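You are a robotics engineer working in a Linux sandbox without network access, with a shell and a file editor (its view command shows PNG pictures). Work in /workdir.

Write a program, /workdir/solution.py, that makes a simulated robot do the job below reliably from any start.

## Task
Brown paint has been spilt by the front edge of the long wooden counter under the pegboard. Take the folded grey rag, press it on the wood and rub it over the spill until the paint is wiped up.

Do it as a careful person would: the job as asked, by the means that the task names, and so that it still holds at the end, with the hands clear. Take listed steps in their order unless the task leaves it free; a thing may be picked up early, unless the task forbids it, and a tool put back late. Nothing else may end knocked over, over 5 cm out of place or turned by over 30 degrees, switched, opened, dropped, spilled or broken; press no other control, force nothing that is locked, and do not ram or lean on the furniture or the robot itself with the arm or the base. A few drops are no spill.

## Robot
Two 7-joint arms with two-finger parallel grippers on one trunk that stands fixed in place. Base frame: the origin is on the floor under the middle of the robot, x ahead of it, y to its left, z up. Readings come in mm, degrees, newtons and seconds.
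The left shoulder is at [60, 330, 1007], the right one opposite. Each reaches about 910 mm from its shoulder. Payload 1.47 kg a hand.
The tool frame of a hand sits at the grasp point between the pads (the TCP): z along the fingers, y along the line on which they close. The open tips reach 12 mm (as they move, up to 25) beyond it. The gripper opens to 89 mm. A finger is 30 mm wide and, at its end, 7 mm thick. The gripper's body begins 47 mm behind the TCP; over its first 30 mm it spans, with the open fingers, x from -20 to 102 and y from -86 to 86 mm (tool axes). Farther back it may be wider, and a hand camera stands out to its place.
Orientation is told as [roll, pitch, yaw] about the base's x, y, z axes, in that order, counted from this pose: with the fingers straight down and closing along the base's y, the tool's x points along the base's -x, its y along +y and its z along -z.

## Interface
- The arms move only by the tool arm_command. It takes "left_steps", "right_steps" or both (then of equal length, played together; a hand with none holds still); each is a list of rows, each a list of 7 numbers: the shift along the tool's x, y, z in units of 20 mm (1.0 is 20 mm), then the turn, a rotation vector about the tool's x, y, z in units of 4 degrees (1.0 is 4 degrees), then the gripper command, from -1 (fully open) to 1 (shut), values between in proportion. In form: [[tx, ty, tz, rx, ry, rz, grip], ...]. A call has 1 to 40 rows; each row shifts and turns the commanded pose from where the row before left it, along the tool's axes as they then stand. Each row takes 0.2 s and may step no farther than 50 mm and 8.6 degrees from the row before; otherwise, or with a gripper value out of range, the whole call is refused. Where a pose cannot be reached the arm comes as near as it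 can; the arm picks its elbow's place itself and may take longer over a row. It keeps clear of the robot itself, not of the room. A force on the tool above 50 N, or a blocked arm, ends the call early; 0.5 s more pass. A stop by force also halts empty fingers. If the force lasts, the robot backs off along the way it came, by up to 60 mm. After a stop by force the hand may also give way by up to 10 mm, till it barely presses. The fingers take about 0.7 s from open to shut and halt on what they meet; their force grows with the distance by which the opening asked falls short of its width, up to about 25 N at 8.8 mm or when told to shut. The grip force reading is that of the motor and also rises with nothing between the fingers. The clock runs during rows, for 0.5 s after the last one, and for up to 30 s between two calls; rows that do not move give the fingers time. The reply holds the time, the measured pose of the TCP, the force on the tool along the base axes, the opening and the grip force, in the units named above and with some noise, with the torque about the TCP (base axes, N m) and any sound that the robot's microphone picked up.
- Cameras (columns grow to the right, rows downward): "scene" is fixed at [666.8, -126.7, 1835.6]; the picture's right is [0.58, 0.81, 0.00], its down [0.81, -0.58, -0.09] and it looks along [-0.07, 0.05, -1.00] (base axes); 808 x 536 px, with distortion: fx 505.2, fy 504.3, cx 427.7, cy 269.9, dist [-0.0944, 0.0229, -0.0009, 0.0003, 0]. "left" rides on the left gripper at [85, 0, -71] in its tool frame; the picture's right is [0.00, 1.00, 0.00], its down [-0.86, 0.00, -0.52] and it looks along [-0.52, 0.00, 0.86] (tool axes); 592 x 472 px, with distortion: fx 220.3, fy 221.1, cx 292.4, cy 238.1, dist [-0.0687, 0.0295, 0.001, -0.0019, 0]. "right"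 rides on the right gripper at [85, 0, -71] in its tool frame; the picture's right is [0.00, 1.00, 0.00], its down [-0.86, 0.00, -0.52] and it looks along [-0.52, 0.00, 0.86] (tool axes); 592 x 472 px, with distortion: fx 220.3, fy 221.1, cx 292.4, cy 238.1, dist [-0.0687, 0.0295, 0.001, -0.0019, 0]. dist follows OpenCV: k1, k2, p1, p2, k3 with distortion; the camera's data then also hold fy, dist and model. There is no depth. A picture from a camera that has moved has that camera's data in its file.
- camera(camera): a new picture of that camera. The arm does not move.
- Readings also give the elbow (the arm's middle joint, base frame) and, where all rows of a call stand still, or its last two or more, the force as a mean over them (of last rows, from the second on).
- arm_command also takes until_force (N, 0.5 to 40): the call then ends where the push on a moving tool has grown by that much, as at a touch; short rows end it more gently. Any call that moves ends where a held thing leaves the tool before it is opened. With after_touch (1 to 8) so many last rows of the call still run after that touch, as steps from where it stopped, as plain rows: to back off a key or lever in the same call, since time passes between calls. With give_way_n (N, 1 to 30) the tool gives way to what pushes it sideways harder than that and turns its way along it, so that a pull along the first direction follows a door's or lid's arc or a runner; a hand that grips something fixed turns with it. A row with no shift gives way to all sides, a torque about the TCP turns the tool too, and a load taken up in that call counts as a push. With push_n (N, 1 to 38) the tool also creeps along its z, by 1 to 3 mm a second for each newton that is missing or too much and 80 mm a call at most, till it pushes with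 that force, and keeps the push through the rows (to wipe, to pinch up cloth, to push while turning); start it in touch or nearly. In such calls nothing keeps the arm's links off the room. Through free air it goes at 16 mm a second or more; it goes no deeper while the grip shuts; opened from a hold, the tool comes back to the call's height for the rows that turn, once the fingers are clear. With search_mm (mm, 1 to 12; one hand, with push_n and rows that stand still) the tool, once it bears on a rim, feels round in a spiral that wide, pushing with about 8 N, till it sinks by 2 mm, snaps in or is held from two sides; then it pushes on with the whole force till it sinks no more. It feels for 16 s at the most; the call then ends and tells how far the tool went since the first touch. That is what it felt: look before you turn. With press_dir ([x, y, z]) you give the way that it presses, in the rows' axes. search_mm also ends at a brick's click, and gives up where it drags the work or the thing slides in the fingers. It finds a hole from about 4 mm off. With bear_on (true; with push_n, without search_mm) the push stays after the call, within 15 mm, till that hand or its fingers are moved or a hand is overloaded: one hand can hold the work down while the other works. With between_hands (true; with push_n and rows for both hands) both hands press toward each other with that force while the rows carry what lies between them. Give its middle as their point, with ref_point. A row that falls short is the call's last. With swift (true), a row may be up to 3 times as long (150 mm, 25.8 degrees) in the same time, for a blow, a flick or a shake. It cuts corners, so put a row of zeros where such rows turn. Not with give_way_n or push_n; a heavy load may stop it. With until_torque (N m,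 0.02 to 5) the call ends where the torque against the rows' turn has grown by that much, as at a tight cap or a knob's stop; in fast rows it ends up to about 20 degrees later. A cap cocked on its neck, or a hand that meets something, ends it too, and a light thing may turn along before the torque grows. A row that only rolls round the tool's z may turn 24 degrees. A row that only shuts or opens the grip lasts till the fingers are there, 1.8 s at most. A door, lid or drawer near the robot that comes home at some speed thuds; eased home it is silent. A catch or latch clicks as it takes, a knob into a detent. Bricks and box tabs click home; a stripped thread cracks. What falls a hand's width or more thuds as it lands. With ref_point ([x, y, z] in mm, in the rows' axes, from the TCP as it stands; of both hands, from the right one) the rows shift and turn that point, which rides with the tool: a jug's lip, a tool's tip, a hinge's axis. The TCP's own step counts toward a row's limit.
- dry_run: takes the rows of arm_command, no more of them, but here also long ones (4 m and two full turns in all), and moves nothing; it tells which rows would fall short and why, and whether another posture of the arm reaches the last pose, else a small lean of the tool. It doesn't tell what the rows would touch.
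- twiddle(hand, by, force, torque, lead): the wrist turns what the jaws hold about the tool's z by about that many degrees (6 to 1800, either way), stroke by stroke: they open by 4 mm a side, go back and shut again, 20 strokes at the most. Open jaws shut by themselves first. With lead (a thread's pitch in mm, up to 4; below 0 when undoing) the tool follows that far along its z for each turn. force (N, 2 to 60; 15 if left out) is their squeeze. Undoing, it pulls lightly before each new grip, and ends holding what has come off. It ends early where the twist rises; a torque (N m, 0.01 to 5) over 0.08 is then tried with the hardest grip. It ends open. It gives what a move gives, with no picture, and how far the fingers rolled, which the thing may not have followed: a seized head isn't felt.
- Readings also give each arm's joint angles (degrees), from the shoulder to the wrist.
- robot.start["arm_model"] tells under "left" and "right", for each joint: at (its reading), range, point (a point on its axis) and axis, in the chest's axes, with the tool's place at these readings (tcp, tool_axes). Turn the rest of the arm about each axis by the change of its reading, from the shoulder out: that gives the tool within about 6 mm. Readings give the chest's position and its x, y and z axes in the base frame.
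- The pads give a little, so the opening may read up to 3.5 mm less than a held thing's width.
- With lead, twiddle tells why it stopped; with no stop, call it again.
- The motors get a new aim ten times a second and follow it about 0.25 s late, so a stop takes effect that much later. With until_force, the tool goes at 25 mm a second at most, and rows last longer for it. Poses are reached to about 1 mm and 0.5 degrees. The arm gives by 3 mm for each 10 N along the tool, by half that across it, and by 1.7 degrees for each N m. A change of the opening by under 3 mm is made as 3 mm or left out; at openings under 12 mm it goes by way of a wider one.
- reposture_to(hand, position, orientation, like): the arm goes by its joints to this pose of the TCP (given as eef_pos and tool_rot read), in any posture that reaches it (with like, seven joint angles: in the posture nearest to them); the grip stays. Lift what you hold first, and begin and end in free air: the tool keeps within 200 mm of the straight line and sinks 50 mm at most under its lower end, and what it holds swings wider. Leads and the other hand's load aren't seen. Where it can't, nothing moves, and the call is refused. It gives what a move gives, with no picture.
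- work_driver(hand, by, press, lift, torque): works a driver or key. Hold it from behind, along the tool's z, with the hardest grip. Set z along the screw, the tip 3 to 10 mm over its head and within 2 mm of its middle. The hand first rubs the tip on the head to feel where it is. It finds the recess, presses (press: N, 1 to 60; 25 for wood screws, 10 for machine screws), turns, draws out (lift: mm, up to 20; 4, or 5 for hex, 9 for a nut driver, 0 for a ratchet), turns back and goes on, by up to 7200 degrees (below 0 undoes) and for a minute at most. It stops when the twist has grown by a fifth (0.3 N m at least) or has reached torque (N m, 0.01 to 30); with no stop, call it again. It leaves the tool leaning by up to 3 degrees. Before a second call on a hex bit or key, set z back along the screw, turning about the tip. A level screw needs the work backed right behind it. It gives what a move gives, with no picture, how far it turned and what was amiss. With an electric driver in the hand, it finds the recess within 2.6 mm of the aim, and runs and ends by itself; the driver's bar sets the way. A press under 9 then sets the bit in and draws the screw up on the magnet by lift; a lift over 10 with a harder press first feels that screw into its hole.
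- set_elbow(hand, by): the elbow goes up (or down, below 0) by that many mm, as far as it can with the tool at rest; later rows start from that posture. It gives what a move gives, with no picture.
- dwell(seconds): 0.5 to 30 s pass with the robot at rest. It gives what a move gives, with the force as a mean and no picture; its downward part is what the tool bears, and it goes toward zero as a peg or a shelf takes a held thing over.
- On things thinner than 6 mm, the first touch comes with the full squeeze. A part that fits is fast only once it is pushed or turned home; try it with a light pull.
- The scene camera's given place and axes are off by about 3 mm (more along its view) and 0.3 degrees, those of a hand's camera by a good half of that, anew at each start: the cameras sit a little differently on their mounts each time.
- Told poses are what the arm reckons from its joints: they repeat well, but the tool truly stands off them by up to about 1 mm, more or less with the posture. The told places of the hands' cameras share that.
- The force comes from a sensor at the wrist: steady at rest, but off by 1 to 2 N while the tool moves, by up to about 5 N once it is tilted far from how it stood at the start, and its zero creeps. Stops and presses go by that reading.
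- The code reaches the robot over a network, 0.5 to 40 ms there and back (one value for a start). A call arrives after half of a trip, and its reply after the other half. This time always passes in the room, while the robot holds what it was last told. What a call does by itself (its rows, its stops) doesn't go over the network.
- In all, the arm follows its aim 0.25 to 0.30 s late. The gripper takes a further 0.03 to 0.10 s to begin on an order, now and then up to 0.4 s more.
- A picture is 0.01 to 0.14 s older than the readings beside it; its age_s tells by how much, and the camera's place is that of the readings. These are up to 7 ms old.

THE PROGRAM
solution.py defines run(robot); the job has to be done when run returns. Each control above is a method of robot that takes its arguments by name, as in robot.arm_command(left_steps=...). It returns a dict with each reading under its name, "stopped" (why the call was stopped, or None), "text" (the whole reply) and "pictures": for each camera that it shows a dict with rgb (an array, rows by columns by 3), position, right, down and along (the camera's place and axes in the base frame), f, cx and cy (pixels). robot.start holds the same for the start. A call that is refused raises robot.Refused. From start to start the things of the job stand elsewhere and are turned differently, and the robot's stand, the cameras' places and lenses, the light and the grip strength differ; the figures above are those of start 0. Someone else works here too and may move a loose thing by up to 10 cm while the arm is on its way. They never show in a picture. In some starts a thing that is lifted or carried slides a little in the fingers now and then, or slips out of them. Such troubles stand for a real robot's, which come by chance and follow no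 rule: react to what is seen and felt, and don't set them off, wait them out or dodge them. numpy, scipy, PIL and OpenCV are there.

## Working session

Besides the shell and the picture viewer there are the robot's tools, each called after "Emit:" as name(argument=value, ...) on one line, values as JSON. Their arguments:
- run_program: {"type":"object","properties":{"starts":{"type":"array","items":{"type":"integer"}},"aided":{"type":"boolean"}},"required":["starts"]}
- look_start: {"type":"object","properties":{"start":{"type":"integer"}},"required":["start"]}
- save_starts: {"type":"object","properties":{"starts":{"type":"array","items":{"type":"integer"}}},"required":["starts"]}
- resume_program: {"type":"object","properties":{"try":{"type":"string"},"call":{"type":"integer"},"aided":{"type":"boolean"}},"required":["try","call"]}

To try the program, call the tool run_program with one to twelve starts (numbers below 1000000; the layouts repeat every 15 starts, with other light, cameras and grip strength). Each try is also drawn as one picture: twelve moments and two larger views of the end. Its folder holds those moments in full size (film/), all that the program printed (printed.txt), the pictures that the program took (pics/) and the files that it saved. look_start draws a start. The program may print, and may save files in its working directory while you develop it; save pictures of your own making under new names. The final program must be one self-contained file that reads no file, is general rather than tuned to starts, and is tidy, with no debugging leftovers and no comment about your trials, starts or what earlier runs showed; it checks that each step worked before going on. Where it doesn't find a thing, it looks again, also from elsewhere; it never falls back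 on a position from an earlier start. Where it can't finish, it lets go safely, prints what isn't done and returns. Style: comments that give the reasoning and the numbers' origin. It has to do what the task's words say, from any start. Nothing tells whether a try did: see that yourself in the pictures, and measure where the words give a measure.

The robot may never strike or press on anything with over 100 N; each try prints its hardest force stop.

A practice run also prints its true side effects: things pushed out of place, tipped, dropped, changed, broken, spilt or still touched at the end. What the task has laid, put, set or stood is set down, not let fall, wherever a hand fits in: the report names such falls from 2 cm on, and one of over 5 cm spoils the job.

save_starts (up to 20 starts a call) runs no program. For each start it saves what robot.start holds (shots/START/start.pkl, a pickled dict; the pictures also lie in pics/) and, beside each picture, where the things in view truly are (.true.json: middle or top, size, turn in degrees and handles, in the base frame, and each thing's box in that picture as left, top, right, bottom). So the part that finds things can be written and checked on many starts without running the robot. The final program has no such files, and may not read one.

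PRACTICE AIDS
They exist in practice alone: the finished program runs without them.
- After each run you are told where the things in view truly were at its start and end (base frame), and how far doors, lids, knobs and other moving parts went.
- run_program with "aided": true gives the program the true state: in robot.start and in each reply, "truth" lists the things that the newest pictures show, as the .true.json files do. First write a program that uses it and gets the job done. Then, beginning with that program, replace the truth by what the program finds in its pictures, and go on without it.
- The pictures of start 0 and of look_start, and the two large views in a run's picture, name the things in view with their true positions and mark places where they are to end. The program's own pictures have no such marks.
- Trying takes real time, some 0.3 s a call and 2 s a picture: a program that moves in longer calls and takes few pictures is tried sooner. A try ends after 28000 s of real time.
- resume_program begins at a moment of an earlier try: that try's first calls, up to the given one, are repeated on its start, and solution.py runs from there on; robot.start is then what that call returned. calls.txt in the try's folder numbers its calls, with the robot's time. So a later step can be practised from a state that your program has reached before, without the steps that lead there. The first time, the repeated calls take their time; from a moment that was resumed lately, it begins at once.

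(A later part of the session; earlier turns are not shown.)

```bash
cd /workdir; wc dev/core*.py; cat -n dev/core.py | sed -n 1,400p
```

```text
   752   4249  34930 dev/core.py
   738   4053  33640 dev/core_v1.py
   739   4071  33716 dev/core_v2.py
  2229  12373 102286 total
     1	"""Wipe the spilt paint off the counter with the folded rag.
     2	
     3	The right hand finds the spill, slides the rag to where it can be pinched from
     4	straight above, lifts it, lays it on the paint and rubs until its camera sees bare
     5	wood. A moving rag shoves wet paint ahead of itself, so it never slides toward the
     6	counter's front edge: strokes run along that edge and step away from it, and every
     7	other way is made through the air.
     8	
     9	Lengths are in mm, angles in degrees, forces in N; heights count from the wood.
    10	"""
    11	import cv2
    12	import numpy as np
    13	from scipy import ndimage
    14	from scipy.spatial.transform import Rotation
    15	
    16	# The arm, from the robot's description and the link lengths of its arm_model.
    17	SHOULDER = np.array([60.0, -330.0, 1007.0])
    18	WRIST_BEHIND, WRIST_ASIDE = 247.0, 76.0   # the wrist point, seen from the TCP
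    19	EASY_STRETCH, FULL_STRETCH = 635.0, 646.0  # shoulder to wrist; a straight arm has 649
    20	MAX_LEAN = 60                             # beyond this the wrist housing nears the wood
    21	CAMERA_IN_TOOL = np.array([85.0, 0.0, -71.0])
    22	FINGERS_DOWN = np.diag([-1.0, 1.0, -1.0])  # tool axes at roll = pitch = yaw = 0
    23	ROW_TIME, ROWS_PER_CALL = 0.2, 40
    24	LEFT_REST = np.array([330.0, 290.0, 1180.0])  # before its own shoulder, out of the way
    25	
    26	OPEN, HALF_OPEN, SHUT = -1.0, -0.3, 1.0   # 89, 58 and 0 mm
    27	HELD_WIDTH = 3.5                          # one doubled layer of cloth is about 6 mm
    28	
    29	# Heights of the TCP. Shut fingertips reach 25 mm beyond it, and the 240 mm rag,
    30	# less the 89 mm gathered in the jaws, hangs about 85 mm below those.
    31	LOOK_HEIGHT = 190
    32	CARRY_HEIGHT = 150
    33	HOVER_HEIGHT = 70
    34	PINCH_HEIGHT = 30                         # the open tips are then 10 mm over the cloth
    35	LAID_HEIGHT = 42                          # four layers of cloth under the fingertips
    36	RAG_TOP, RAG_WIDTH = 8, 120
    37	ROLL_OUT = 130                            # a bit more than the descent keeps it taut
    38	
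    39	TOUCH_FORCE = 5                           # well over the sensor's 2 N error in motion
    40	DRAG_FORCE, PINCH_FORCE, WIPE_FORCE = 7, 10, 12
    41	
    42	TRAVEL_SPEED, DRAG_SPEED = 150, 75        # mm/s
    43	RUB_SPEED, SOAK_SPEED = 50, 20
    44	ROW_PITCH = 35                            # 30 mm fingers press the cloth a bit wider
    45	OVERRUN = 25                              # a stroke ends this far past the paint
    46	SIDE_ROOM = 80                            # machines stand to both sides, so the hand
    47	                                          # keeps this near to the spill's two flanks
    48	PUDDLE_AREA = 500                         # mm2; from here on paint is soaked up first
    49	CLEAN_AREA = 15                           # mm2; a few pinheads, the cameras' limit
    50	MAX_PASSES, MAX_TAKES = 7, 6
    51	USUAL_BENCH_HEIGHT = 900.0                # only seeds the triangulation
    52	
    53	
    54	class Failed(Exception):
    55	    """A step did not work and trying again will not help."""
    56	
    57	
    58	class RagLost(Exception):
    59	    """The rag has slipped or caught on something, and has to be taken anew."""
    60	
    61	
    62	def heading(angle):
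    63	    return np.array([np.cos(np.radians(angle)), np.sin(np.radians(angle))])
    64	
    65	
    66	def bearing(vector):
    67	    return float(np.degrees(np.arctan2(vector[1], vector[0])))
    68	
    69	
    70	def within_right_angle(angle):
    71	    """The smallest turn that does the same for a line, which has no front or back."""
    72	    return (angle + 90) % 180 - 90
    73	
    74	
    75	def tool_axes(yaw, lean=0):
    76	    """Fingers down, leaning toward yaw, with both tips level.
    77	
    78	    The camera rides on the far, upper side, so it stays off the wood at any lean.
    79	    """
    80	    turn = Rotation.from_euler("ZY", [yaw, -lean], degrees=True)
    81	    return turn.as_matrix() @ np.diag([1.0, -1.0, -1.0])
    82	
    83	
    84	def wrist_point(position, axes):
    85	    """The wrist may lie anywhere on a circle round the tool's axis; reaching out, the arm
    86	    brings it to the side that faces the shoulder. Takes one position or many."""
    87	    hub = position - WRIST_BEHIND * axes[:, 2]
    88	    across = (SHOULDER - hub) @ axes[:, :2] @ axes[:, :2].T
    89	    return hub + WRIST_ASIDE * across / np.linalg.norm(across, axis=-1, keepdims=True)
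    90	
    91	
    92	def in_reach(position, axes, stretch=EASY_STRETCH):
    93	    return np.linalg.norm(wrist_point(position, axes) - SHOULDER) <= stretch
    94	
    95	
    96	class Hand:
    97	    """Moves one hand through poses given in the base frame."""
    98	
    99	    def __init__(self, robot, side):
   100	        self.robot, self.side = robot, side
   101	        self.reply = robot.start
   102	        self.grip = OPEN
   103	        self.held = 0.0     # the opening when the rag was taken; 0 with an empty hand
   104	
   105	    def reading(self, name):
   106	        return np.array(self.reply[f"{self.side}_{name}"], float)
   107	
   108	    @property
   109	    def position(self):
   110	        return self.reading("eef_pos")
   111	
   112	    @property
   113	    def axes(self):
   114	        turn = Rotation.from_euler("xyz", self.reading("tool_rot"), degrees=True)
   115	        return turn.as_matrix() @ FINGERS_DOWN
   116	
   117	    @property
   118	    def holds_cloth(self):
   119	        return self.grip == SHUT and self.reading("grip_width") > HELD_WIDTH
   120	
   121	    def rows(self, poses, speed):
   122	        """Straight lines through (position, axes) poses; axes of None stay as they are."""
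   123	        position, axes, rows = self.position, self.axes, []
   124	        for goal, goal_axes in poses:
   125	            turn = Rotation.from_matrix(np.eye(3) if goal_axes is None else axes.T @ goal_axes)
   126	            turn = turn.as_rotvec(degrees=True)
   127	            count = int(max(np.linalg.norm(goal - position) / (speed * ROW_TIME),
   128	                            np.linalg.norm(turn) / 7)) + 1    # a row may turn by 8.6
   129	            shift, turn = (goal - position) / count, turn / count
   130	            for _ in range(count):
   131	                rows.append([*(axes.T @ shift / 20).tolist(), *(turn / 4).tolist(), self.grip])
   132	                axes = axes @ Rotation.from_rotvec(turn, degrees=True).as_matrix()
   133	            position = goal
   134	        return rows
   135	
   136	    def still(self, seconds):
   137	        return [[0.0] * 6 + [self.grip]] * round(seconds / ROW_TIME)
   138	
   139	    def send(self, rows, **options):
   140	        """Play the rows; returns why they were stopped, or None."""
   141	        for first in range(0, len(rows), ROWS_PER_CALL):
   142	            steps = {f"{self.side}_steps": rows[first:first + ROWS_PER_CALL]}
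   143	            self.reply = self.robot.arm_command(**steps, **options)
   144	            stopped = self.reply["stopped"]
   145	            if self.held:
   146	                if stopped:     # if the rag has slipped out, the fingers need time to show it
   147	                    self.reply = self.robot.dwell(seconds=0.5)
   148	                # One doubled layer less halves the opening; kneading changes it by a tenth.
   149	                slipped = self.reading("grip_width") < 0.6 * self.held
   150	                if slipped or (stopped and "until_force" not in options):
   151	                    self.held = 0.0
   152	                    raise RagLost
   153	            if stopped:
   154	                return stopped
   155	        return None
   156	
   157	    def move(self, *poses):
   158	        """Go through free air.
   159	
   160	        The first move after a press ends up to 10 mm low, as the arm springs back.
   161	        """
   162	        for way in (poses, poses[-1:]):
   163	            stopped = self.send(self.rows(way, TRAVEL_SPEED))
   164	            if stopped:
   165	                raise Failed(f"the arm was held up ({stopped})")
   166	            if np.linalg.norm(self.position - poses[-1][0]) < 15:
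   167	                return
   168	        raise Failed("the arm cannot reach where it has to go")
   169	
   170	    def touch(self, *poses):
   171	        """Go gently through the poses until something bears on the fingers."""
   172	        if not self.send(self.rows(poses, 25), until_force=TOUCH_FORCE):
   173	            raise Failed("the hand did not meet the counter where it was seen")
   174	
   175	    def press(self, force, seconds, poses=(), speed=RUB_SPEED):
   176	        """Push straight down for a while, then slide through the poses still pushing."""
   177	        rows = self.still(seconds) + self.rows(poses, speed)
   178	        stopped = self.send(rows, push_n=force, press_dir=(-self.axes[2]).tolist())
   179	        if stopped:
   180	            raise Failed(f"the hand was held up on the counter ({stopped})")
   181	        if self.reading("force")[2] < force / 3:
   182	            raise Failed("the hand does not bear on the counter")
   183	
   184	    def open(self, grip=OPEN):
   185	        self.grip, self.held = grip, 0.0
   186	        self.send(self.still(ROW_TIME))
   187	
   188	
   189	class Patch:
   190	    """Some cells of a top view, as points of the base frame."""
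   191	
   192	    def __init__(self, view, mask):
   193	        self.view, self.mask = view, mask
   194	        self.points = view.xy[mask]
   195	        self.middle = self.points.mean(axis=0)
   196	        self.area = mask.sum() * view.cell ** 2
   197	        self.cut_off = (view.grown(mask, 8) & ~view.seen).any()
   198	        rim = view.grown(mask, 16) & ~view.grown(mask, 10) & view.seen   # beyond its shadow
   199	        self.wood_around = (rim & view.wood).sum() / max(rim.sum(), 1)
   200	
   201	    def shape(self):
   202	        """Bearing of the long side, length and width (of an evenly filled rectangle)."""
   203	        spread, directions = np.linalg.eigh(np.cov(self.points.T))
   204	        width, length = np.sqrt(12 * spread)
   205	        return bearing(directions[:, 1]), length, width
   206	
   207	
   208	class TopView:
   209	    """A picture redrawn onto a level plane; rows run along the base's x, columns along y.
   210	
   211	    Colours are logarithmic ratios, counted from the wood's own, so that neither
   212	    brightness nor colour cast matters. As (red/green, green/blue) the wood stays within
   213	    (0.05, 0.09) of zero, neutral grey lies at (-0.22, -0.32), the paint at (0.30, 0.24).
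   214	    """
   215	
   216	    def __init__(self, picture, height, middle, half_size, cell, on_hand, counter=None):
   217	        self.eye, self.height = np.array(picture["position"]), height
   218	        self.cell, self.on_hand = cell, on_hand
   219	        steps = np.arange(-half_size, half_size + cell, cell)
   220	        self.xy = np.dstack(np.meshgrid(middle[0] + steps, middle[1] + steps, indexing="ij"))
   221	        ray = np.dstack([self.xy, np.full(self.xy.shape[:2], height)]) - self.eye
   222	        depth = np.maximum(ray @ picture["along"], 1.0)
   223	        self.right, self.down = ray @ picture["right"] / depth, ray @ picture["down"] / depth
   224	        column, row = self.pixels(picture)
   225	        rows, columns = picture["rgb"].shape[:2]
   226	        self.seen = ((np.hypot(self.right, self.down) < 1.7) & (column > 2) & (row > 2)
   227	                     & (column < columns - 3) & (row < rows - 3))
   228	        if on_hand:
   229	            self.seen &= self.down < 0.11     # the fingertips begin at a slope of 0.15
   230	        if counter:
   231	            # The floor is as grey as the rag, and the last 5 mm of wood blur into it.
   232	            self.seen &= counter.local(self.xy)[..., 0] > 5
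   233	
   234	        rgb = cv2.GaussianBlur(picture["rgb"].astype(np.float32), (0, 0), 0.8)
   235	        log = np.log(cv2.remap(rgb, column, row, cv2.INTER_LINEAR) + 4)
   236	        red, yellow = log[..., 0] - log[..., 1], log[..., 1] - log[..., 2]
   237	        light = log.mean(axis=2)
   238	        tan = self.seen & (abs(red - 0.25) < 0.15) & (abs(yellow - 0.38) < 0.18)
   239	        if not tan.any():
   240	            self.seen, tan = tan, ~tan
   241	        self.red, self.yellow, self.light = (c - np.median(c[tan]) for c in (red, yellow, light))
   242	        # Glare pulls a colour toward grey: wood stays on the line to it, paint turns pink.
   243	        self.pink = self.red - 0.65 * self.yellow > 0.08
   244	        self.wood = self.seen & (abs(self.red) < 0.11) & (abs(self.yellow) < 0.18) & ~self.pink
   245	        self.grey = self.seen & (abs(self.red + self.yellow + 0.54) < 0.25) & (self.red < -0.08)
   246	        self.brown = self.seen & (self.red > 0.13) & (self.yellow > -0.1) & (self.yellow < 0.6)
   247	
   248	    def pixels(self, picture):
   249	        """OpenCV's lens model."""
   250	        k1, k2, p1, p2, k3 = picture.get("dist", np.zeros(5))
   251	        x, y = np.clip(self.right, -2, 2), np.clip(self.down, -2, 2)
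   252	        r2 = x * x + y * y
   253	        radial = 1 + r2 * (k1 + r2 * (k2 + r2 * k3))
   254	        x, y = (x * radial + 2 * p1 * x * y + p2 * (r2 + 2 * x * x),
   255	                y * radial + 2 * p2 * x * y + p1 * (r2 + 2 * y * y))
   256	        return ((picture["cx"] + picture["f"] * x).astype(np.float32),
   257	                (picture["cy"] + picture.get("fy", picture["f"]) * y).astype(np.float32))
   258	
   259	    def grown(self, mask, by):
   260	        return self.depth_inside(~mask) <= by
   261	
   262	    def depth_inside(self, mask):
   263	        cells = cv2.distanceTransform(mask.astype(np.uint8), cv2.DIST_L2, 5)
   264	        return np.minimum(cells, len(mask)) * self.cell
   265	
   266	    def lookup(self, values, points):
   267	        index = np.rint((points - self.xy[0, 0]) / self.cell).astype(int)
   268	        return values[tuple(np.clip(index, 0, len(values) - 1).T)]
   269	
   270	    def patches(self, mask, thinnest, smallest, largest):
   271	        """Connected parts of the mask within an area range, without thin spurs."""
   272	        mask = mask & self.grown(self.depth_inside(mask) > thinnest / 2, thinnest)
   273	        labels, _ = ndimage.label(mask)
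   274	        areas = np.bincount(labels.ravel()) * self.cell ** 2
   275	        return [Patch(self, ndimage.binary_fill_holes(labels == k))
   276	                for k in range(1, len(areas)) if smallest <= areas[k] <= largest]
   277	
   278	    def spill(self):
   279	        """An island in the wood that is brown, at least at its rim: wet paint may glare."""
   280	        def brown_area(patch):
   281	            return (patch.mask & self.brown).sum() * self.cell ** 2
   282	
   283	        islands = [p for p in self.patches(self.seen & ~self.wood, 8, PUDDLE_AREA, 30000)
   284	                   if p.wood_around > 0.9 and not p.cut_off and brown_area(p) > 0.1 * p.area]
   285	        return max(islands, key=brown_area, default=None)
   286	
   287	    def rag(self, near=None):
   288	        """A grey patch with wood round it, from a wad's area to the unfolded rag's.
   289	
   290	        The rag is as light as the wood, or half of that in the hand's shadow. The
   291	        machines' grey parts are darker, or smaller than a 60 x 100 mm wad.
   292	        """
   293	        dimmest = -0.9 if self.on_hand else -0.4
   294	        cloth = self.grey & (self.light > dimmest) & (self.light < 0.45)
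   295	        found = [p for p in self.patches(cloth, 16, 5500, 65000) if p.wood_around > 0.6]
   296	        if near is not None:
   297	            found = [p for p in found if np.linalg.norm(p.middle - near) < 220]
   298	        return max(found, key=lambda p: p.area * p.wood_around ** 4, default=None)
   299	
   300	    def front_edge(self, near):
   301	        """A point on the counter's near edge and the edge's inward normal, or None."""
   302	        labels, _ = ndimage.label(self.depth_inside(self.wood) > self.cell)
   303	        counter = labels == 1 + np.argmax(np.bincount(labels.ravel(), minlength=2)[1:])
   304	        columns = np.flatnonzero(counter.any(axis=0) & (abs(self.xy[0, :, 1] - near[1]) < 150))
   305	        first = counter[:, columns].argmax(axis=0)
   306	        in_sight = self.seen[np.maximum(first - 5, 0), columns]
   307	        points = self.xy[first - 1, columns][in_sight]
   308	        if len(points) * self.cell < 100:
   309	            return None
   310	        dx, dy, x, y = cv2.fitLine(points.astype(np.float32), cv2.DIST_L1, 0, 0.01, 0.01).ravel()
   311	        return np.array([x, y], float), np.sign(dy) * np.array([dy, -dx], float)
   312	
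   313	    def traces(self):
   314	        """Paint that is left, and where this view can tell.
   315	
   316	        Specks and smears are only a little redder than the wood, so they are held against
   317	        its median over 30 mm along the grain, which takes the grain itself out.
   318	        """
   319	        cloth = self.depth_inside(self.grey & (self.light < 0.3)) > 4
   320	        clear = self.seen & ~self.grown(cloth, 16)
   321	        window = (1, int(30 / self.cell) | 1)
   322	        redder = self.red - ndimage.median_filter(self.red, window)
   323	        darker = ndimage.median_filter(self.light, window) - self.light
   324	        return clear & (self.brown | self.pink | ((redder > 0.05) & (darker > 0.06))), clear
   325	
   326	
   327	def crossing(patches):
   328	    """The point nearest to all sight lines through the patches, and the worst miss."""
   329	    eyes = np.array([p.view.eye for p in patches])
   330	    rays = np.array([np.append(p.middle, p.view.height) for p in patches]) - eyes
   331	    rays /= np.linalg.norm(rays, axis=1, keepdims=True)
   332	    across = np.eye(3) - rays[:, :, None] * rays[:, None, :]
   333	    point = np.linalg.solve(across.sum(axis=0), np.einsum("nij,nj->i", across, eyes))
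   334	    return point, np.linalg.norm(np.einsum("nij,nj->ni", across, point - eyes), axis=1).max()
   335	
   336	
   337	class Counter:
   338	    """Counter coordinates: depth behind the front edge, and place along it to the left."""
   339	
   340	    def __init__(self, height, origin, inward):
   341	        self.height, self.origin, self.yaw = height, origin, bearing(inward)
   342	        self.frame = np.array([inward, [-inward[1], inward[0]]])
   343	
   344	    def local(self, xy):
   345	        return (xy - self.origin) @ self.frame.T
   346	
   347	    def xy(self, depth, along):
   348	        return self.origin + np.array([depth, along]) @ self.frame
   349	
   350	    def above(self, xy, height):
   351	        return np.append(xy, self.height + height)
   352	
   353	    def pose(self, xy, height, yaw=None):
   354	        """The most upright pose over xy; unless yaw is given, the jaws close along the edge."""
   355	        position = self.above(xy, height)
   356	        for lean in range(0, MAX_LEAN + 1, 2):
   357	            axes = tool_axes(self.yaw if yaw is None else yaw, lean)
   358	            if in_reach(position, axes):
   359	                return position, axes
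   360	        raise Failed("a place on the counter is out of reach")
   361	
   362	
   363	class Job:
   364	    def __init__(self, robot):
   365	        self.robot = robot
   366	        self.hand = Hand(robot, "right")
   367	        self.counter = None
   368	        self.spill = None       # the spill as first seen, in counter coordinates
   369	        self.lane = None        # how far the hand may go along the edge, both ways
   370	        self.dry_depth = None   # from here back the rag can lie without touching paint
   371	        self.bay = None         # where the rag is pinched
   372	        self.rag_guess = None
   373	        self.passes = 0
   374	        self.swept = False
   375	        self.paint_left = None  # mm2 at the last look
   376	
   377	    # ---- looking
   378	
   379	    def picture(self, camera):
   380	        return self.robot.camera(camera=camera)["pictures"][camera]
   381	
   382	    def overview(self, height):
   383	        """The scene camera's view of all that the arm can reach."""
   384	        return TopView(self.picture("scene"), height, (700, -150), 600, 3, False, self.counter)
   385	
   386	    def survey(self):
   387	        """Find the spill, the counter's height and its front edge."""
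   388	        left = Hand(self.robot, "left")
   389	        left.move((LEFT_REST, None))
   390	        self.hand.reply = left.reply
   391	        from_above = self.overview(USUAL_BENCH_HEIGHT).spill()
   392	
   393	        # Half a turn brings the camera to the far side; clockwise, the last joint has room.
   394	        start = self.hand.position
   395	        self.hand.move((start, tool_axes(90)), (start, tool_axes(0)))
   396	
   397	        # Failing the overview, search the strip that the upright hand reaches.
   398	        places = [] if from_above is None else [from_above.middle]
   399	        places += [np.array([550.0, y]) for y in (-100, -200, 0)]
   400	        for place in places:
```

```bash
cd /workdir; cat -n dev/core.py | sed -n '400,$p'
```

```text
   400	        for place in places:
   401	            if self.measure(place):
   402	                return
   403	        raise Failed("no spill was found on the counter")
   404	
   405	    def measure(self, place):
   406	        """Look at a place from both sides; the two sight lines to the spill give its height."""
   407	        pictures = []
   408	        for side in (-1, 1):
   409	            # The camera, 85 mm ahead of the TCP and looking back, then has the spill and
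   410	            # the edge in the part of its picture that the fingers leave free.
   411	            position = np.append(place + (-45, side * SIDE_ROOM), USUAL_BENCH_HEIGHT + LOOK_HEIGHT)
   412	            if not in_reach(position, tool_axes(0)):
   413	                return False
   414	            self.hand.move((position, tool_axes(0)))
   415	            pictures.append(self.picture("right"))
   416	
   417	        def spills(height):
   418	            found = [TopView(p, height, place, 260, 1, on_hand=True).spill() for p in pictures]
   419	            return [patch for patch in found if patch]
   420	
   421	        found = spills(USUAL_BENCH_HEIGHT)
   422	        if len(found) == 1:
   423	            found += filter(None, [self.overview(USUAL_BENCH_HEIGHT).spill()])
   424	        if len(found) < 2:
   425	            return False
   426	        point, miss = crossing(found)
   427	        found = spills(point[2])
   428	        edges = [edge for edge in (p.view.front_edge(p.middle) for p in found) if edge]
   429	        if miss > 10 or not edges:    # the cameras' mounts account for about 5 mm
   430	            return False
   431	
   432	        self.counter = Counter(point[2], *edges[0])
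   433	        self.spill = self.counter.local(max(found, key=lambda p: p.area).points)
   434	        low, high = self.spill.min(axis=0), self.spill.max(axis=0)
   435	        self.lane = (low[1] - SIDE_ROOM, high[1] + SIDE_ROOM)
   436	        self.dry_depth = high[0] + 25
   437	        # The bay lies behind the paint, as near to the lane's middle as the upright hand gets.
   438	        for along in np.linspace(np.mean(self.lane), self.lane[0] + 50, 14):
   439	            self.bay = self.counter.xy(self.dry_depth + RAG_WIDTH / 2, along)
   440	            if in_reach(self.counter.above(self.bay, PINCH_HEIGHT), tool_axes(0)):
   441	                break
   442	        print(f"Spill of {len(self.spill)} mm2 at {np.rint(point)}, {low[0]:.0f} mm from the edge.")
   443	        return True
   444	
   445	    def rag_view(self, xy):
   446	        height = self.counter.height + RAG_TOP
   447	        return TopView(self.picture("right"), height, xy, 300, 2, True, self.counter)
   448	
   449	    def look_for_rag(self, xy):
   450	        """Look at xy from 270 mm, as steeply as the reach allows.
   451	
   452	        The camera looks 31 degrees behind the fingers; the middle of the picture's free
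   453	        part lies 18 degrees ahead of that. The picture is 700 mm wide there, so the hand
   454	        can stay in the middle of the lane.
   455	        """
   456	        counter = self.counter
   457	        target = counter.above(counter.xy(counter.local(xy)[0], np.mean(self.lane)), 0)
   458	        for lean in range(0, MAX_LEAN + 1, 5):
   459	            axes = tool_axes(counter.yaw, lean)
   460	            sight = tool_axes(counter.yaw, lean - 13)[:, 2]
   461	            position = target - 270 * sight - axes @ CAMERA_IN_TOOL
   462	            if in_reach(position, axes):
   463	                self.hand.move((position, axes))
   464	                return self.rag_view(xy).rag(near=xy)
   465	        return None
   466	
   467	    def rag_places(self):
   468	        """Where to look for the rag, the likeliest place first."""
   469	        if self.rag_guess is not None:
   470	            yield self.rag_guess
   471	            self.stand_back()
   472	        rag = self.overview(self.counter.height + RAG_TOP).rag()
   473	        if rag:
   474	            yield rag.middle
   475	        for depth in (420, 260, 100):   # a look covers about 300 mm of the counter's depth
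   476	            yield self.counter.xy(depth, np.mean(self.lane))
   477	
   478	    def find_rag(self):
   479	        for place in self.rag_places():
   480	            rag = self.look_for_rag(place)
   481	            if rag and rag.cut_off:
   482	                rag = self.look_for_rag(rag.middle) or rag
   483	            if rag:
   484	                self.rag_guess = rag.middle
   485	                return rag
   486	        raise Failed("the rag was not found on the counter")
   487	
   488	    def rag_has_stayed(self, rag):
   489	        """A last look just before the touch, since someone may have moved the rag.
   490	
   491	        From so near only its far part shows, so that part is compared.
   492	        """
   493	        view = self.rag_view(rag.middle)
   494	        expected = rag.points[view.lookup(view.seen, rag.points)]
   495	        now = view.patches(view.grey, 16, 1000, 65000)
   496	        return len(expected) == 0 or any(
   497	            np.linalg.norm(patch.middle - expected.mean(axis=0)) < 20 for patch in now)
   498	
   499	    def look_for_paint(self):
   500	        """Paint cells of 1 mm2 in counter coordinates, from three viewpoints.
   501	
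   502	        The hanging rag hides a strip of each picture, and glare may hide some more.
   503	        """
   504	        counter = self.counter
   505	        middle = self.spill.mean(axis=0)
   506	        paint, checked = False, False
   507	        for along in (self.lane[0], middle[1], self.lane[1]):
   508	            # 90 mm in, a rag that slips falls on the counter, and the edge still shows.
   509	            self.hand.move(counter.pose(counter.xy(max(middle[0] - 20, 90), along), LOOK_HEIGHT))
   510	            view = TopView(self.picture("right"), counter.height, counter.xy(*middle), 170, 1,
   511	                           True, counter)
   512	            traces, clear = view.traces()
   513	            # The rag hangs within these slopes of the picture; its stains are not on the wood.
   514	            clear &= (abs(view.right) > 0.3) | (view.down < -0.6)
   515	            paint, checked = paint | (traces & clear), checked | clear
   516	        # All that the pressed cloth can have touched.
   517	        local = counter.local(view.xy)
   518	        zone = ((local[..., 0] > 0) & (local[..., 0] < self.dry_depth + ROW_PITCH)
   519	                & (abs(local[..., 1] - np.mean(self.lane)) < np.ptp(self.lane) / 2 + OVERRUN))
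   520	        if checked[zone].mean() < 0.8:
   521	            raise Failed("the wiped place could not be seen")
   522	        self.paint_left = int((paint & zone).sum())
   523	        return local[paint & zone]
   524	
   525	    # ---- taking the rag
   526	
   527	    def take_rag(self):
   528	        for _ in range(8):
   529	            rag = self.find_rag()
   530	            direction, length, width = rag.shape()
   531	            # Closing along the long side puts both fingertips on cloth, also on a wad.
   532	            askew = within_right_angle(direction - 90 - self.counter.yaw)
   533	            yaw = self.counter.yaw + (askew if length > 1.15 * width else 0)
   534	            grasp = self.counter.above(rag.middle, PINCH_HEIGHT)
   535	            if not in_reach(grasp, tool_axes(yaw), FULL_STRETCH):
   536	                self.draw_near(rag, self.counter.yaw - yaw)
   537	            elif self.pinch(rag, yaw):
   538	                return
   539	        raise Failed("the rag could not be pinched")
   540	
   541	    def drag_hold(self, rag):
   542	        """The spot, yaw and lean with which two fingertips reach onto the rag best.
   543	
   544	        Three margins are weighed, and the worst of them counts, up to 25 mm: how far the
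   545	        tips are inside the hem, what is left of the arm's reach, and the room for the
   546	        forearm, which bulges 95 mm to the right of the wrist and sinks as the hand leans.
   547	        """
   548	        view, counter = rag.view, self.counter
   549	        inside = view.depth_inside(rag.mask)
   550	        spots = np.column_stack([rag.points, np.full(len(rag.points), counter.height + 45)])
   551	        off_middle = abs(counter.local(rag.points)[:, 1] - counter.local(rag.middle)[1])
   552	        holds = []
   553	        for yaw in counter.yaw + np.arange(-15, 21, 5):
   554	            tip = 33 * heading(yaw + 90)    # the middle of a fingertip of the half open hand
   555	            hem = np.minimum(view.lookup(inside, rag.points + tip),
   556	                             view.lookup(inside, rag.points - tip))
   557	            for lean in range(0, MAX_LEAN + 1, 4):
   558	                wrist = wrist_point(spots, tool_axes(yaw, lean))
   559	                reach = FULL_STRETCH - np.linalg.norm(wrist - SHOULDER, axis=1)
   560	                room = counter.local(wrist[:, :2])[:, 1] - self.lane[0]
   561	                spare = np.minimum(np.minimum(hem, 2 * reach), np.minimum(room / 2, 25))
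   562	                # Among equals: an upright hand, and a pull that does not twist the rag.
   563	                merit = spare - 0.1 * lean - 0.05 * off_middle
   564	                best = merit.argmax()
   565	                if spare[best] > 1:
   566	                    holds.append((merit[best], best, yaw, lean))
   567	        if not holds:
   568	            raise Failed("the rag lies out of reach")
   569	        _, best, yaw, lean = max(holds)
   570	        return rag.points[best], yaw, lean
   571	
   572	    def draw_near(self, rag, turn):
   573	        """Slide the rag toward the bay under two fingertips, turning it square to the edge.
   574	
   575	        Far back the hand has to lean, and a leaning pinch would hold the cloth askew.
   576	        """
   577	        hand, counter = self.hand, self.counter
   578	        spot, yaw, lean = self.drag_hold(rag)
   579	        hand.grip = HALF_OPEN
   580	        hand.move((counter.above(spot, HOVER_HEIGHT), tool_axes(yaw, lean)))
   581	        if not self.rag_has_stayed(rag):
   582	            return
   583	        along = counter.local(self.bay)[1]
   584	        if lean > 20:
   585	            # Turning or going right would swing the low forearm aside; a second pull does that.
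   586	            turn, along = 0, max(along, counter.local(rag.middle)[1])
   587	        turn = np.clip(turn, -45, 45)
   588	        turned = Rotation.from_euler("z", turn, degrees=True).as_matrix()[:2, :2]
   589	        front = -((rag.points - rag.middle) @ turned.T @ heading(counter.yaw)).min()
   590	        self.rag_guess = counter.xy(self.dry_depth + front, along)
   591	        goal = self.rag_guess + turned @ (spot - rag.middle)
   592	        hand.touch((counter.above(spot, 5), None))
   593	        end = np.append(goal, hand.position[2]), tool_axes(yaw + turn, lean)
   594	        hand.press(DRAG_FORCE, 0.6, [end], DRAG_SPEED)
   595	        hand.move((counter.above(goal, HOVER_HEIGHT), None))
   596	
   597	    def pinch(self, rag, yaw):
   598	        """Gather a ridge of all layers between the fingers, and lift the rag by it."""
   599	        hand, counter = self.hand, self.counter
   600	        hand.grip = OPEN
   601	        hover = counter.pose(rag.middle, HOVER_HEIGHT, yaw)
   602	        hand.move(hover)
   603	        if not self.rag_has_stayed(rag):
   604	            return False
   605	        hand.touch((counter.above(rag.middle, PINCH_HEIGHT), tool_axes(yaw)),
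   606	                   (counter.above(rag.middle, -5), None))
   607	        hand.press(PINCH_FORCE, 0.6)
   608	        hand.grip = SHUT
   609	        hand.press(PINCH_FORCE, 1.2)
   610	        if not hand.holds_cloth:
   611	            hand.open()
   612	            hand.move(hover)
   613	            return False
   614	        hand.held = float(hand.reading("grip_width"))
   615	        hand.move(counter.pose(rag.middle, CARRY_HEIGHT + 10, yaw))
   616	        return True
   617	
   618	    # ---- wiping
   619	
   620	    def lay_down(self, depth, along, way):
   621	        """Come down slantwise (way: +1 leftward, -1 rightward) with the fingers ending there.
   622	
   623	        The hanging ends touch first and the cloth rolls out behind the fingers as a flat
   624	        pad, which keeps them off the wood. Lowered straight it would crumple.
   625	        """
   626	        hand, counter = self.hand, self.counter
   627	        end = counter.xy(depth, along)
   628	        hand.move(counter.pose(counter.xy(depth, along - way * ROLL_OUT), CARRY_HEIGHT))
   629	        hand.touch(counter.pose(end, LAID_HEIGHT), (counter.above(end, 10), None))
   630	
   631	    def rub(self, corners, speed, soak=0.6):
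   632	        level = self.hand.position[2]
   633	        poses = [(np.append(self.counter.xy(*corner), level), None) for corner in corners]
   634	        self.hand.press(WIPE_FORCE, soak, poses, speed)
   635	
   636	    def lift(self):
   637	        self.hand.move(self.counter.pose(self.hand.position[:2], CARRY_HEIGHT + 10))
   638	
   639	    def soak_up(self, paint):
   640	        """Cover the puddle, let the cloth drink, then rub slowly on and back across it."""
   641	        low, high = paint.min(axis=0), paint.max(axis=0)
   642	        depth = max((low[0] + high[0]) / 2, ROW_PITCH)
   643	        way = self.way_in(low[1], high[1])
   644	        near, far = (low[1], high[1])[::way]
   645	        self.lay_down(depth, np.clip(far + way * 5, *self.lane), way)
   646	        stops = np.clip([far + way * 40, near - way * OVERRUN], *self.lane)
   647	        self.rub([(depth, along) for along in stops], SOAK_SPEED, soak=3)
   648	        self.lift()
   649	
   650	    def way_in(self, low, high):
   651	        """From which side to lay the rag on a stretch so that the fingers end at its far end.
   652	
   653	        The sides alternate, which brings dry cloth under the fingers, if the lane has room.
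   654	        """
   655	        way = -1 if self.passes % 2 else 1
   656	        start = (high if way > 0 else low) - way * ROLL_OUT
   657	        return way if self.lane[0] <= start <= self.lane[1] else -way
   658	
   659	    def sweep(self, paint):
   660	        """Rub over all these points in rows along the edge, the frontmost row first.
   661	
   662	        Thin paint comes off only where the fingers press the cloth, hence the close rows.
   663	        """
   664	        rows = []
   665	        while len(paint):
   666	            # The fingertips, 30 mm wide, stay wholly on the counter.
   667	            depth = max(paint[:, 0].min() + ROW_PITCH / 2, OVERRUN)
   668	            covered = paint[:, 0] <= depth + ROW_PITCH / 2
   669	            along = paint[covered, 1]
   670	            rows.append((depth, np.clip([along.min() - OVERRUN, along.max() + OVERRUN], *self.lane)))
   671	            paint = paint[~covered]
   672	        way = self.way_in(*rows[0][1])
   673	        corners = [(rows[0][0], along) for along in rows[0][1][::-way]]
   674	        for depth, ends in rows[1:]:
   675	            corners += [(depth, along) for along in sorted(ends, key=lambda e: abs(e - corners[-1][1]))]
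   676	        self.lay_down(*corners[0], way)
   677	        self.rub(corners[1:], RUB_SPEED)
   678	        self.lift()
   679	
   680	    def wet_ground(self):
   681	        """Points all over where soaking can have left a film too faint for the camera."""
   682	        low, high = self.spill.min(axis=0), self.spill.max(axis=0)
   683	        depths = np.arange(low[0] - 20, high[0] + 20, 1.0)
   684	        return np.array([(depth, along) for depth in depths for along in (low[1] - 35, high[1] + 50)])
   685	
   686	    def wipe(self):
   687	        paint = self.look_for_paint() if self.passes else self.spill
   688	        while self.passes < MAX_PASSES and (len(paint) > CLEAN_AREA or not self.swept):
   689	            if len(paint) >= PUDDLE_AREA:
   690	                self.soak_up(paint)
   691	                self.swept = False
   692	            else:
   693	                self.sweep(paint if self.swept else np.vstack([paint, self.wet_ground()]))
   694	                self.swept = True
   695	            self.passes += 1
   696	            paint = self.look_for_paint()
   697	            print(f"After pass {self.passes}, {len(paint)} mm2 of paint show.")
   698	
   699	    # ---- leaving
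   700	
   701	    def put_down(self):
   702	        """Lay what the fingers hold behind the wiped place, unpressed, and let it go."""
   703	        hand = self.hand
   704	        if hand.holds_cloth:
   705	            self.lift()
   706	            self.lay_down(self.dry_depth + RAG_WIDTH / 2, np.mean(self.lane) - ROLL_OUT / 2, -1)
   707	        hand.open(HALF_OPEN)
   708	        self.rag_guess = hand.position[:2]
   709	        self.lift()
   710	
   711	    def stand_back(self):
   712	        """Hold the hand high over the front edge, clear of everything."""
   713	        self.hand.move(self.counter.pose(self.counter.xy(0, self.lane[0] + 30), LOOK_HEIGHT + 50))
   714	
   715	    def do(self):
   716	        self.survey()
   717	        for _ in range(MAX_TAKES):
   718	            try:
   719	                self.take_rag()
   720	                self.wipe()
   721	                self.put_down()
   722	                break
   723	            except RagLost:
   724	                print("The rag has slipped in the fingers; it is taken anew.")
   725	                self.put_down()
   726	        else:
   727	            raise Failed("the rag kept slipping out of the fingers")
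   728	        self.find_rag()     # it has to lie on the counter, not hang on a finger
   729	        self.stand_back()
   730	        if self.paint_left > CLEAN_AREA:
   731	            raise Failed(f"{self.paint_left} mm2 of paint still show")
   732	
   733	    def give_up(self):
   734	        """Leave the rag on the counter and the hand clear, as far as that still goes."""
   735	        if self.counter is None:
   736	            return
   737	        self.hand.held = 0.0
   738	        for step in (self.put_down, self.hand.open, self.stand_back):
   739	            try:
   740	                step()
   741	            except (Failed, self.robot.Refused) as trouble:
   742	                print(f"While letting go: {trouble}")
   743	
   744	
   745	def run(robot):
   746	    job = Job(robot)
   747	    try:
   748	        job.do()
   749	        print("The paint is wiped up and the rag lies on the counter.")
   750	    except (Failed, robot.Refused) as trouble:
   751	        print(f"The wiping is not done: {trouble}.")
   752	        job.give_up()
```

```bash
cd /workdir; cat dev/wrap2.py; echo ------; cat dev/wrap.py; ls dev runs
```

```text
_PLAN = {(725, -170, 1819): ('drop', 'move<pinch', 2, 5), (812, -191, 1816): ('drop', 'move<lay_down', 1, 3), (837, -259, 1786): ('drop', 'touch<lay_down', 1, 15), (770, -315, 1806): ('drop', 'press<rub', 1, 25), (824, -340, 2138): ('drop', 'move<lift', 1, 5), (634, 153, 1818): ('drop', 'move<look_for_paint', 1, 9), (700, 19, 1830): ('drop', 'move<look_for_paint', 6, 9), (734, -245, 1812): ('drop', 'move<lay_down', 3, 3), (837, -173, 1816): ('shift', 'move<draw_near', 1, (0, 100, 0)), (675, -181, 1833): ('shift', 'move<draw_near', 1, (0, -80, 20)), (739, -52, 1866): ('shift', 'move<draw_near', 1, (90, 0, 0)), (888, -120, 1785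): ('shift', 'move<pinch', 1, (0, 95, -15))}
_plain_run = run


class _Spy:
    def __init__(self, robot):
        self._r, self.start, self.Refused, self.n = robot, robot.start, robot.Refused, 0
        eye = np.array(robot.start["pictures"]["scene"]["position"])
        self.plan = _PLAN[min(_PLAN, key=lambda k: np.linalg.norm(eye - k))]
        self.count, self.last, self.truth = {}, robot.start, None
        print("PLAN", self.plan)

    def shift(self, dx, dy, turn):
        h = Hand(self._r, "right"); h.reply = self.last; h.grip = HALF_OPEN
        p0, a0 = h.position, h.axes
        c = np.array(self.truth["centre"][:2]); spot = c + ((-40, -55) if dx > 0 else (-25, 0) if c[0] > 800 else (0, 0))
        if dy > 0 and c[0] > 800: spot = c + (-35, -50)
        goal = spot + (dx, dy)
        yaw = 10 if c[0] > 800 else 0
        lean = 60 if dx > 0 else 46 if c[0] > 800 else 24
        axes = tool_axes(yaw, lean)
        h.move((np.append(spot, 970), axes)); h.touch((np.append(spot, 905), None))
        h.send(h.still(0.6) + h.rows([(np.append(goal, h.position[2]), tool_axes(yaw + turn, lean))], 60), push_n=7, press_dir=(-h.axes[2]).tolist())
        h.move((h.position + (-10, 0, 50), None)); h.move((p0, a0))

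    def __getattr__(self, name):
        import sys
        def call(**k):
            f = sys._getframe(1); names = []
            while f and f.f_code.co_name not in ("run", "do"):
                if f.f_code.co_name not in ("send", "<listcomp>"): names.append(f.f_code.co_name)
                f = f.f_back
            tag = "<".join(names[:2]); hit = False
            if name == "arm_command":
                self.count[tag] = self.count.get(tag, 0) + 1
                hit = tag == self.plan[1] and self.count[tag] == self.plan[2]
            if hit and self.plan[0] == "shift":
                print("HARNESS shifts the rag"); self.shift(*self.plan[3])
            if hit and self.plan[0] == "drop":
                print("HARNESS drops the rag")
                self._r.arm_command(**{**k, "right_steps": k["right_steps"][:self.plan[3]]})
                self._r.arm_command(right_steps=[[0] * 6 + [-0.5]] * 3)
                if tag == "press<rub": self._r.arm_command(right_steps=[[0, 0, -1.5, 0, 0, 0, -0.5]])
                r = dict(self._r.arm_command(right_steps=[[0] * 6 + [1]])); r["stopped"] = "slip (harness)"
            else:
                r = getattr(self._r, name)(**k)
            self.n += 1
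            if name == "camera":
                rag = [t for t in r.get("truth") or [] if "rag" in t.get("name", "")]
                if rag: self.truth = rag[0]
                print(f"#{self.n} camera {k['camera']} {'<'.join(names[1:4])}", rag and rag[0]["centre"])
            else:
                self.last = r
                s = "left" if "left_steps" in k else "right"
                g = lambda n, d=0: np.round(r[f"{s}_{n}"], d).tolist()
                print(f"#{self.n} t={r['t']:.0f} {tag} p={g('eef_pos')} r={g('tool_rot')} F={g('force', 1)} w={g('grip_width', 1)}", (r["stopped"] or "")[:50])
            return r
        return call


def run(robot):
    _plain_run(_Spy(robot))
    print(" " * 2500)
------


_plain_run = run


class _Spy:
    def __init__(self, robot):
        self._r, self.start, self.Refused, self.n = robot, robot.start, robot.Refused, 0

    def __getattr__(self, name):
        import sys
        def call(**k):
            f = sys._getframe(1); names = []
            while f and f.f_code.co_name not in ("run", "do"):
                if f.f_code.co_name not in ("send", "<listcomp>"): names.append(f.f_code.co_name)
                f = f.f_back
            r = getattr(self._r, name)(**k); self.n += 1
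            if name == "camera":
                print(f"#{self.n} camera {k['camera']} {'<'.join(names[:3])}")
            else:
                s = "left" if "left_steps" in k else "right"
                g = lambda n, d=0: np.round(r[f"{s}_{n}"], d).tolist()
                print(f"#{self.n} t={r['t']:.1f} {'<'.join(names[:2])} n={len(k.get(s + '_steps', []))} p={g('eef_pos')} r={g('tool_rot')} F={g('force', 1)} w={g('grip_width', 1)} el={g('elbow')}", r["stopped"] or "")
            return r
        return call


def run(robot):
    _plain_run(_Spy(robot))
dev:
core.py
core_v1.py
core_v2.py
e1.py
e2.py
e3.py
e4.py
e5.py
e6.py
e7.py
e8.py
ends.png
ends.py
fk.py
lib.py
o.png
orth.py
resid.png
resid.py
sheet.py
stats.py
t1.py
t2.py
t3.py
t4.py
t5.py
t6.py
t7.py
t8.py
util.py
wrap.py
wrap2.py

runs:
002_start0
003_start0
004_start0
005_start0
006_start0
007_start0
008_start0
009_start0
010_start0
012_start0
012_start1
012_start2
013_start10
013_start11
013_start12
013_start13
013_start14
013_start3
013_start4
013_start5
013_start6
013_start7
013_start8
013_start9
014_start100
014_start101
014_start102
014_start103
014_start104
014_start105
014_start106
014_start107
014_start108
014_start109
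014_start110
014_start111
```

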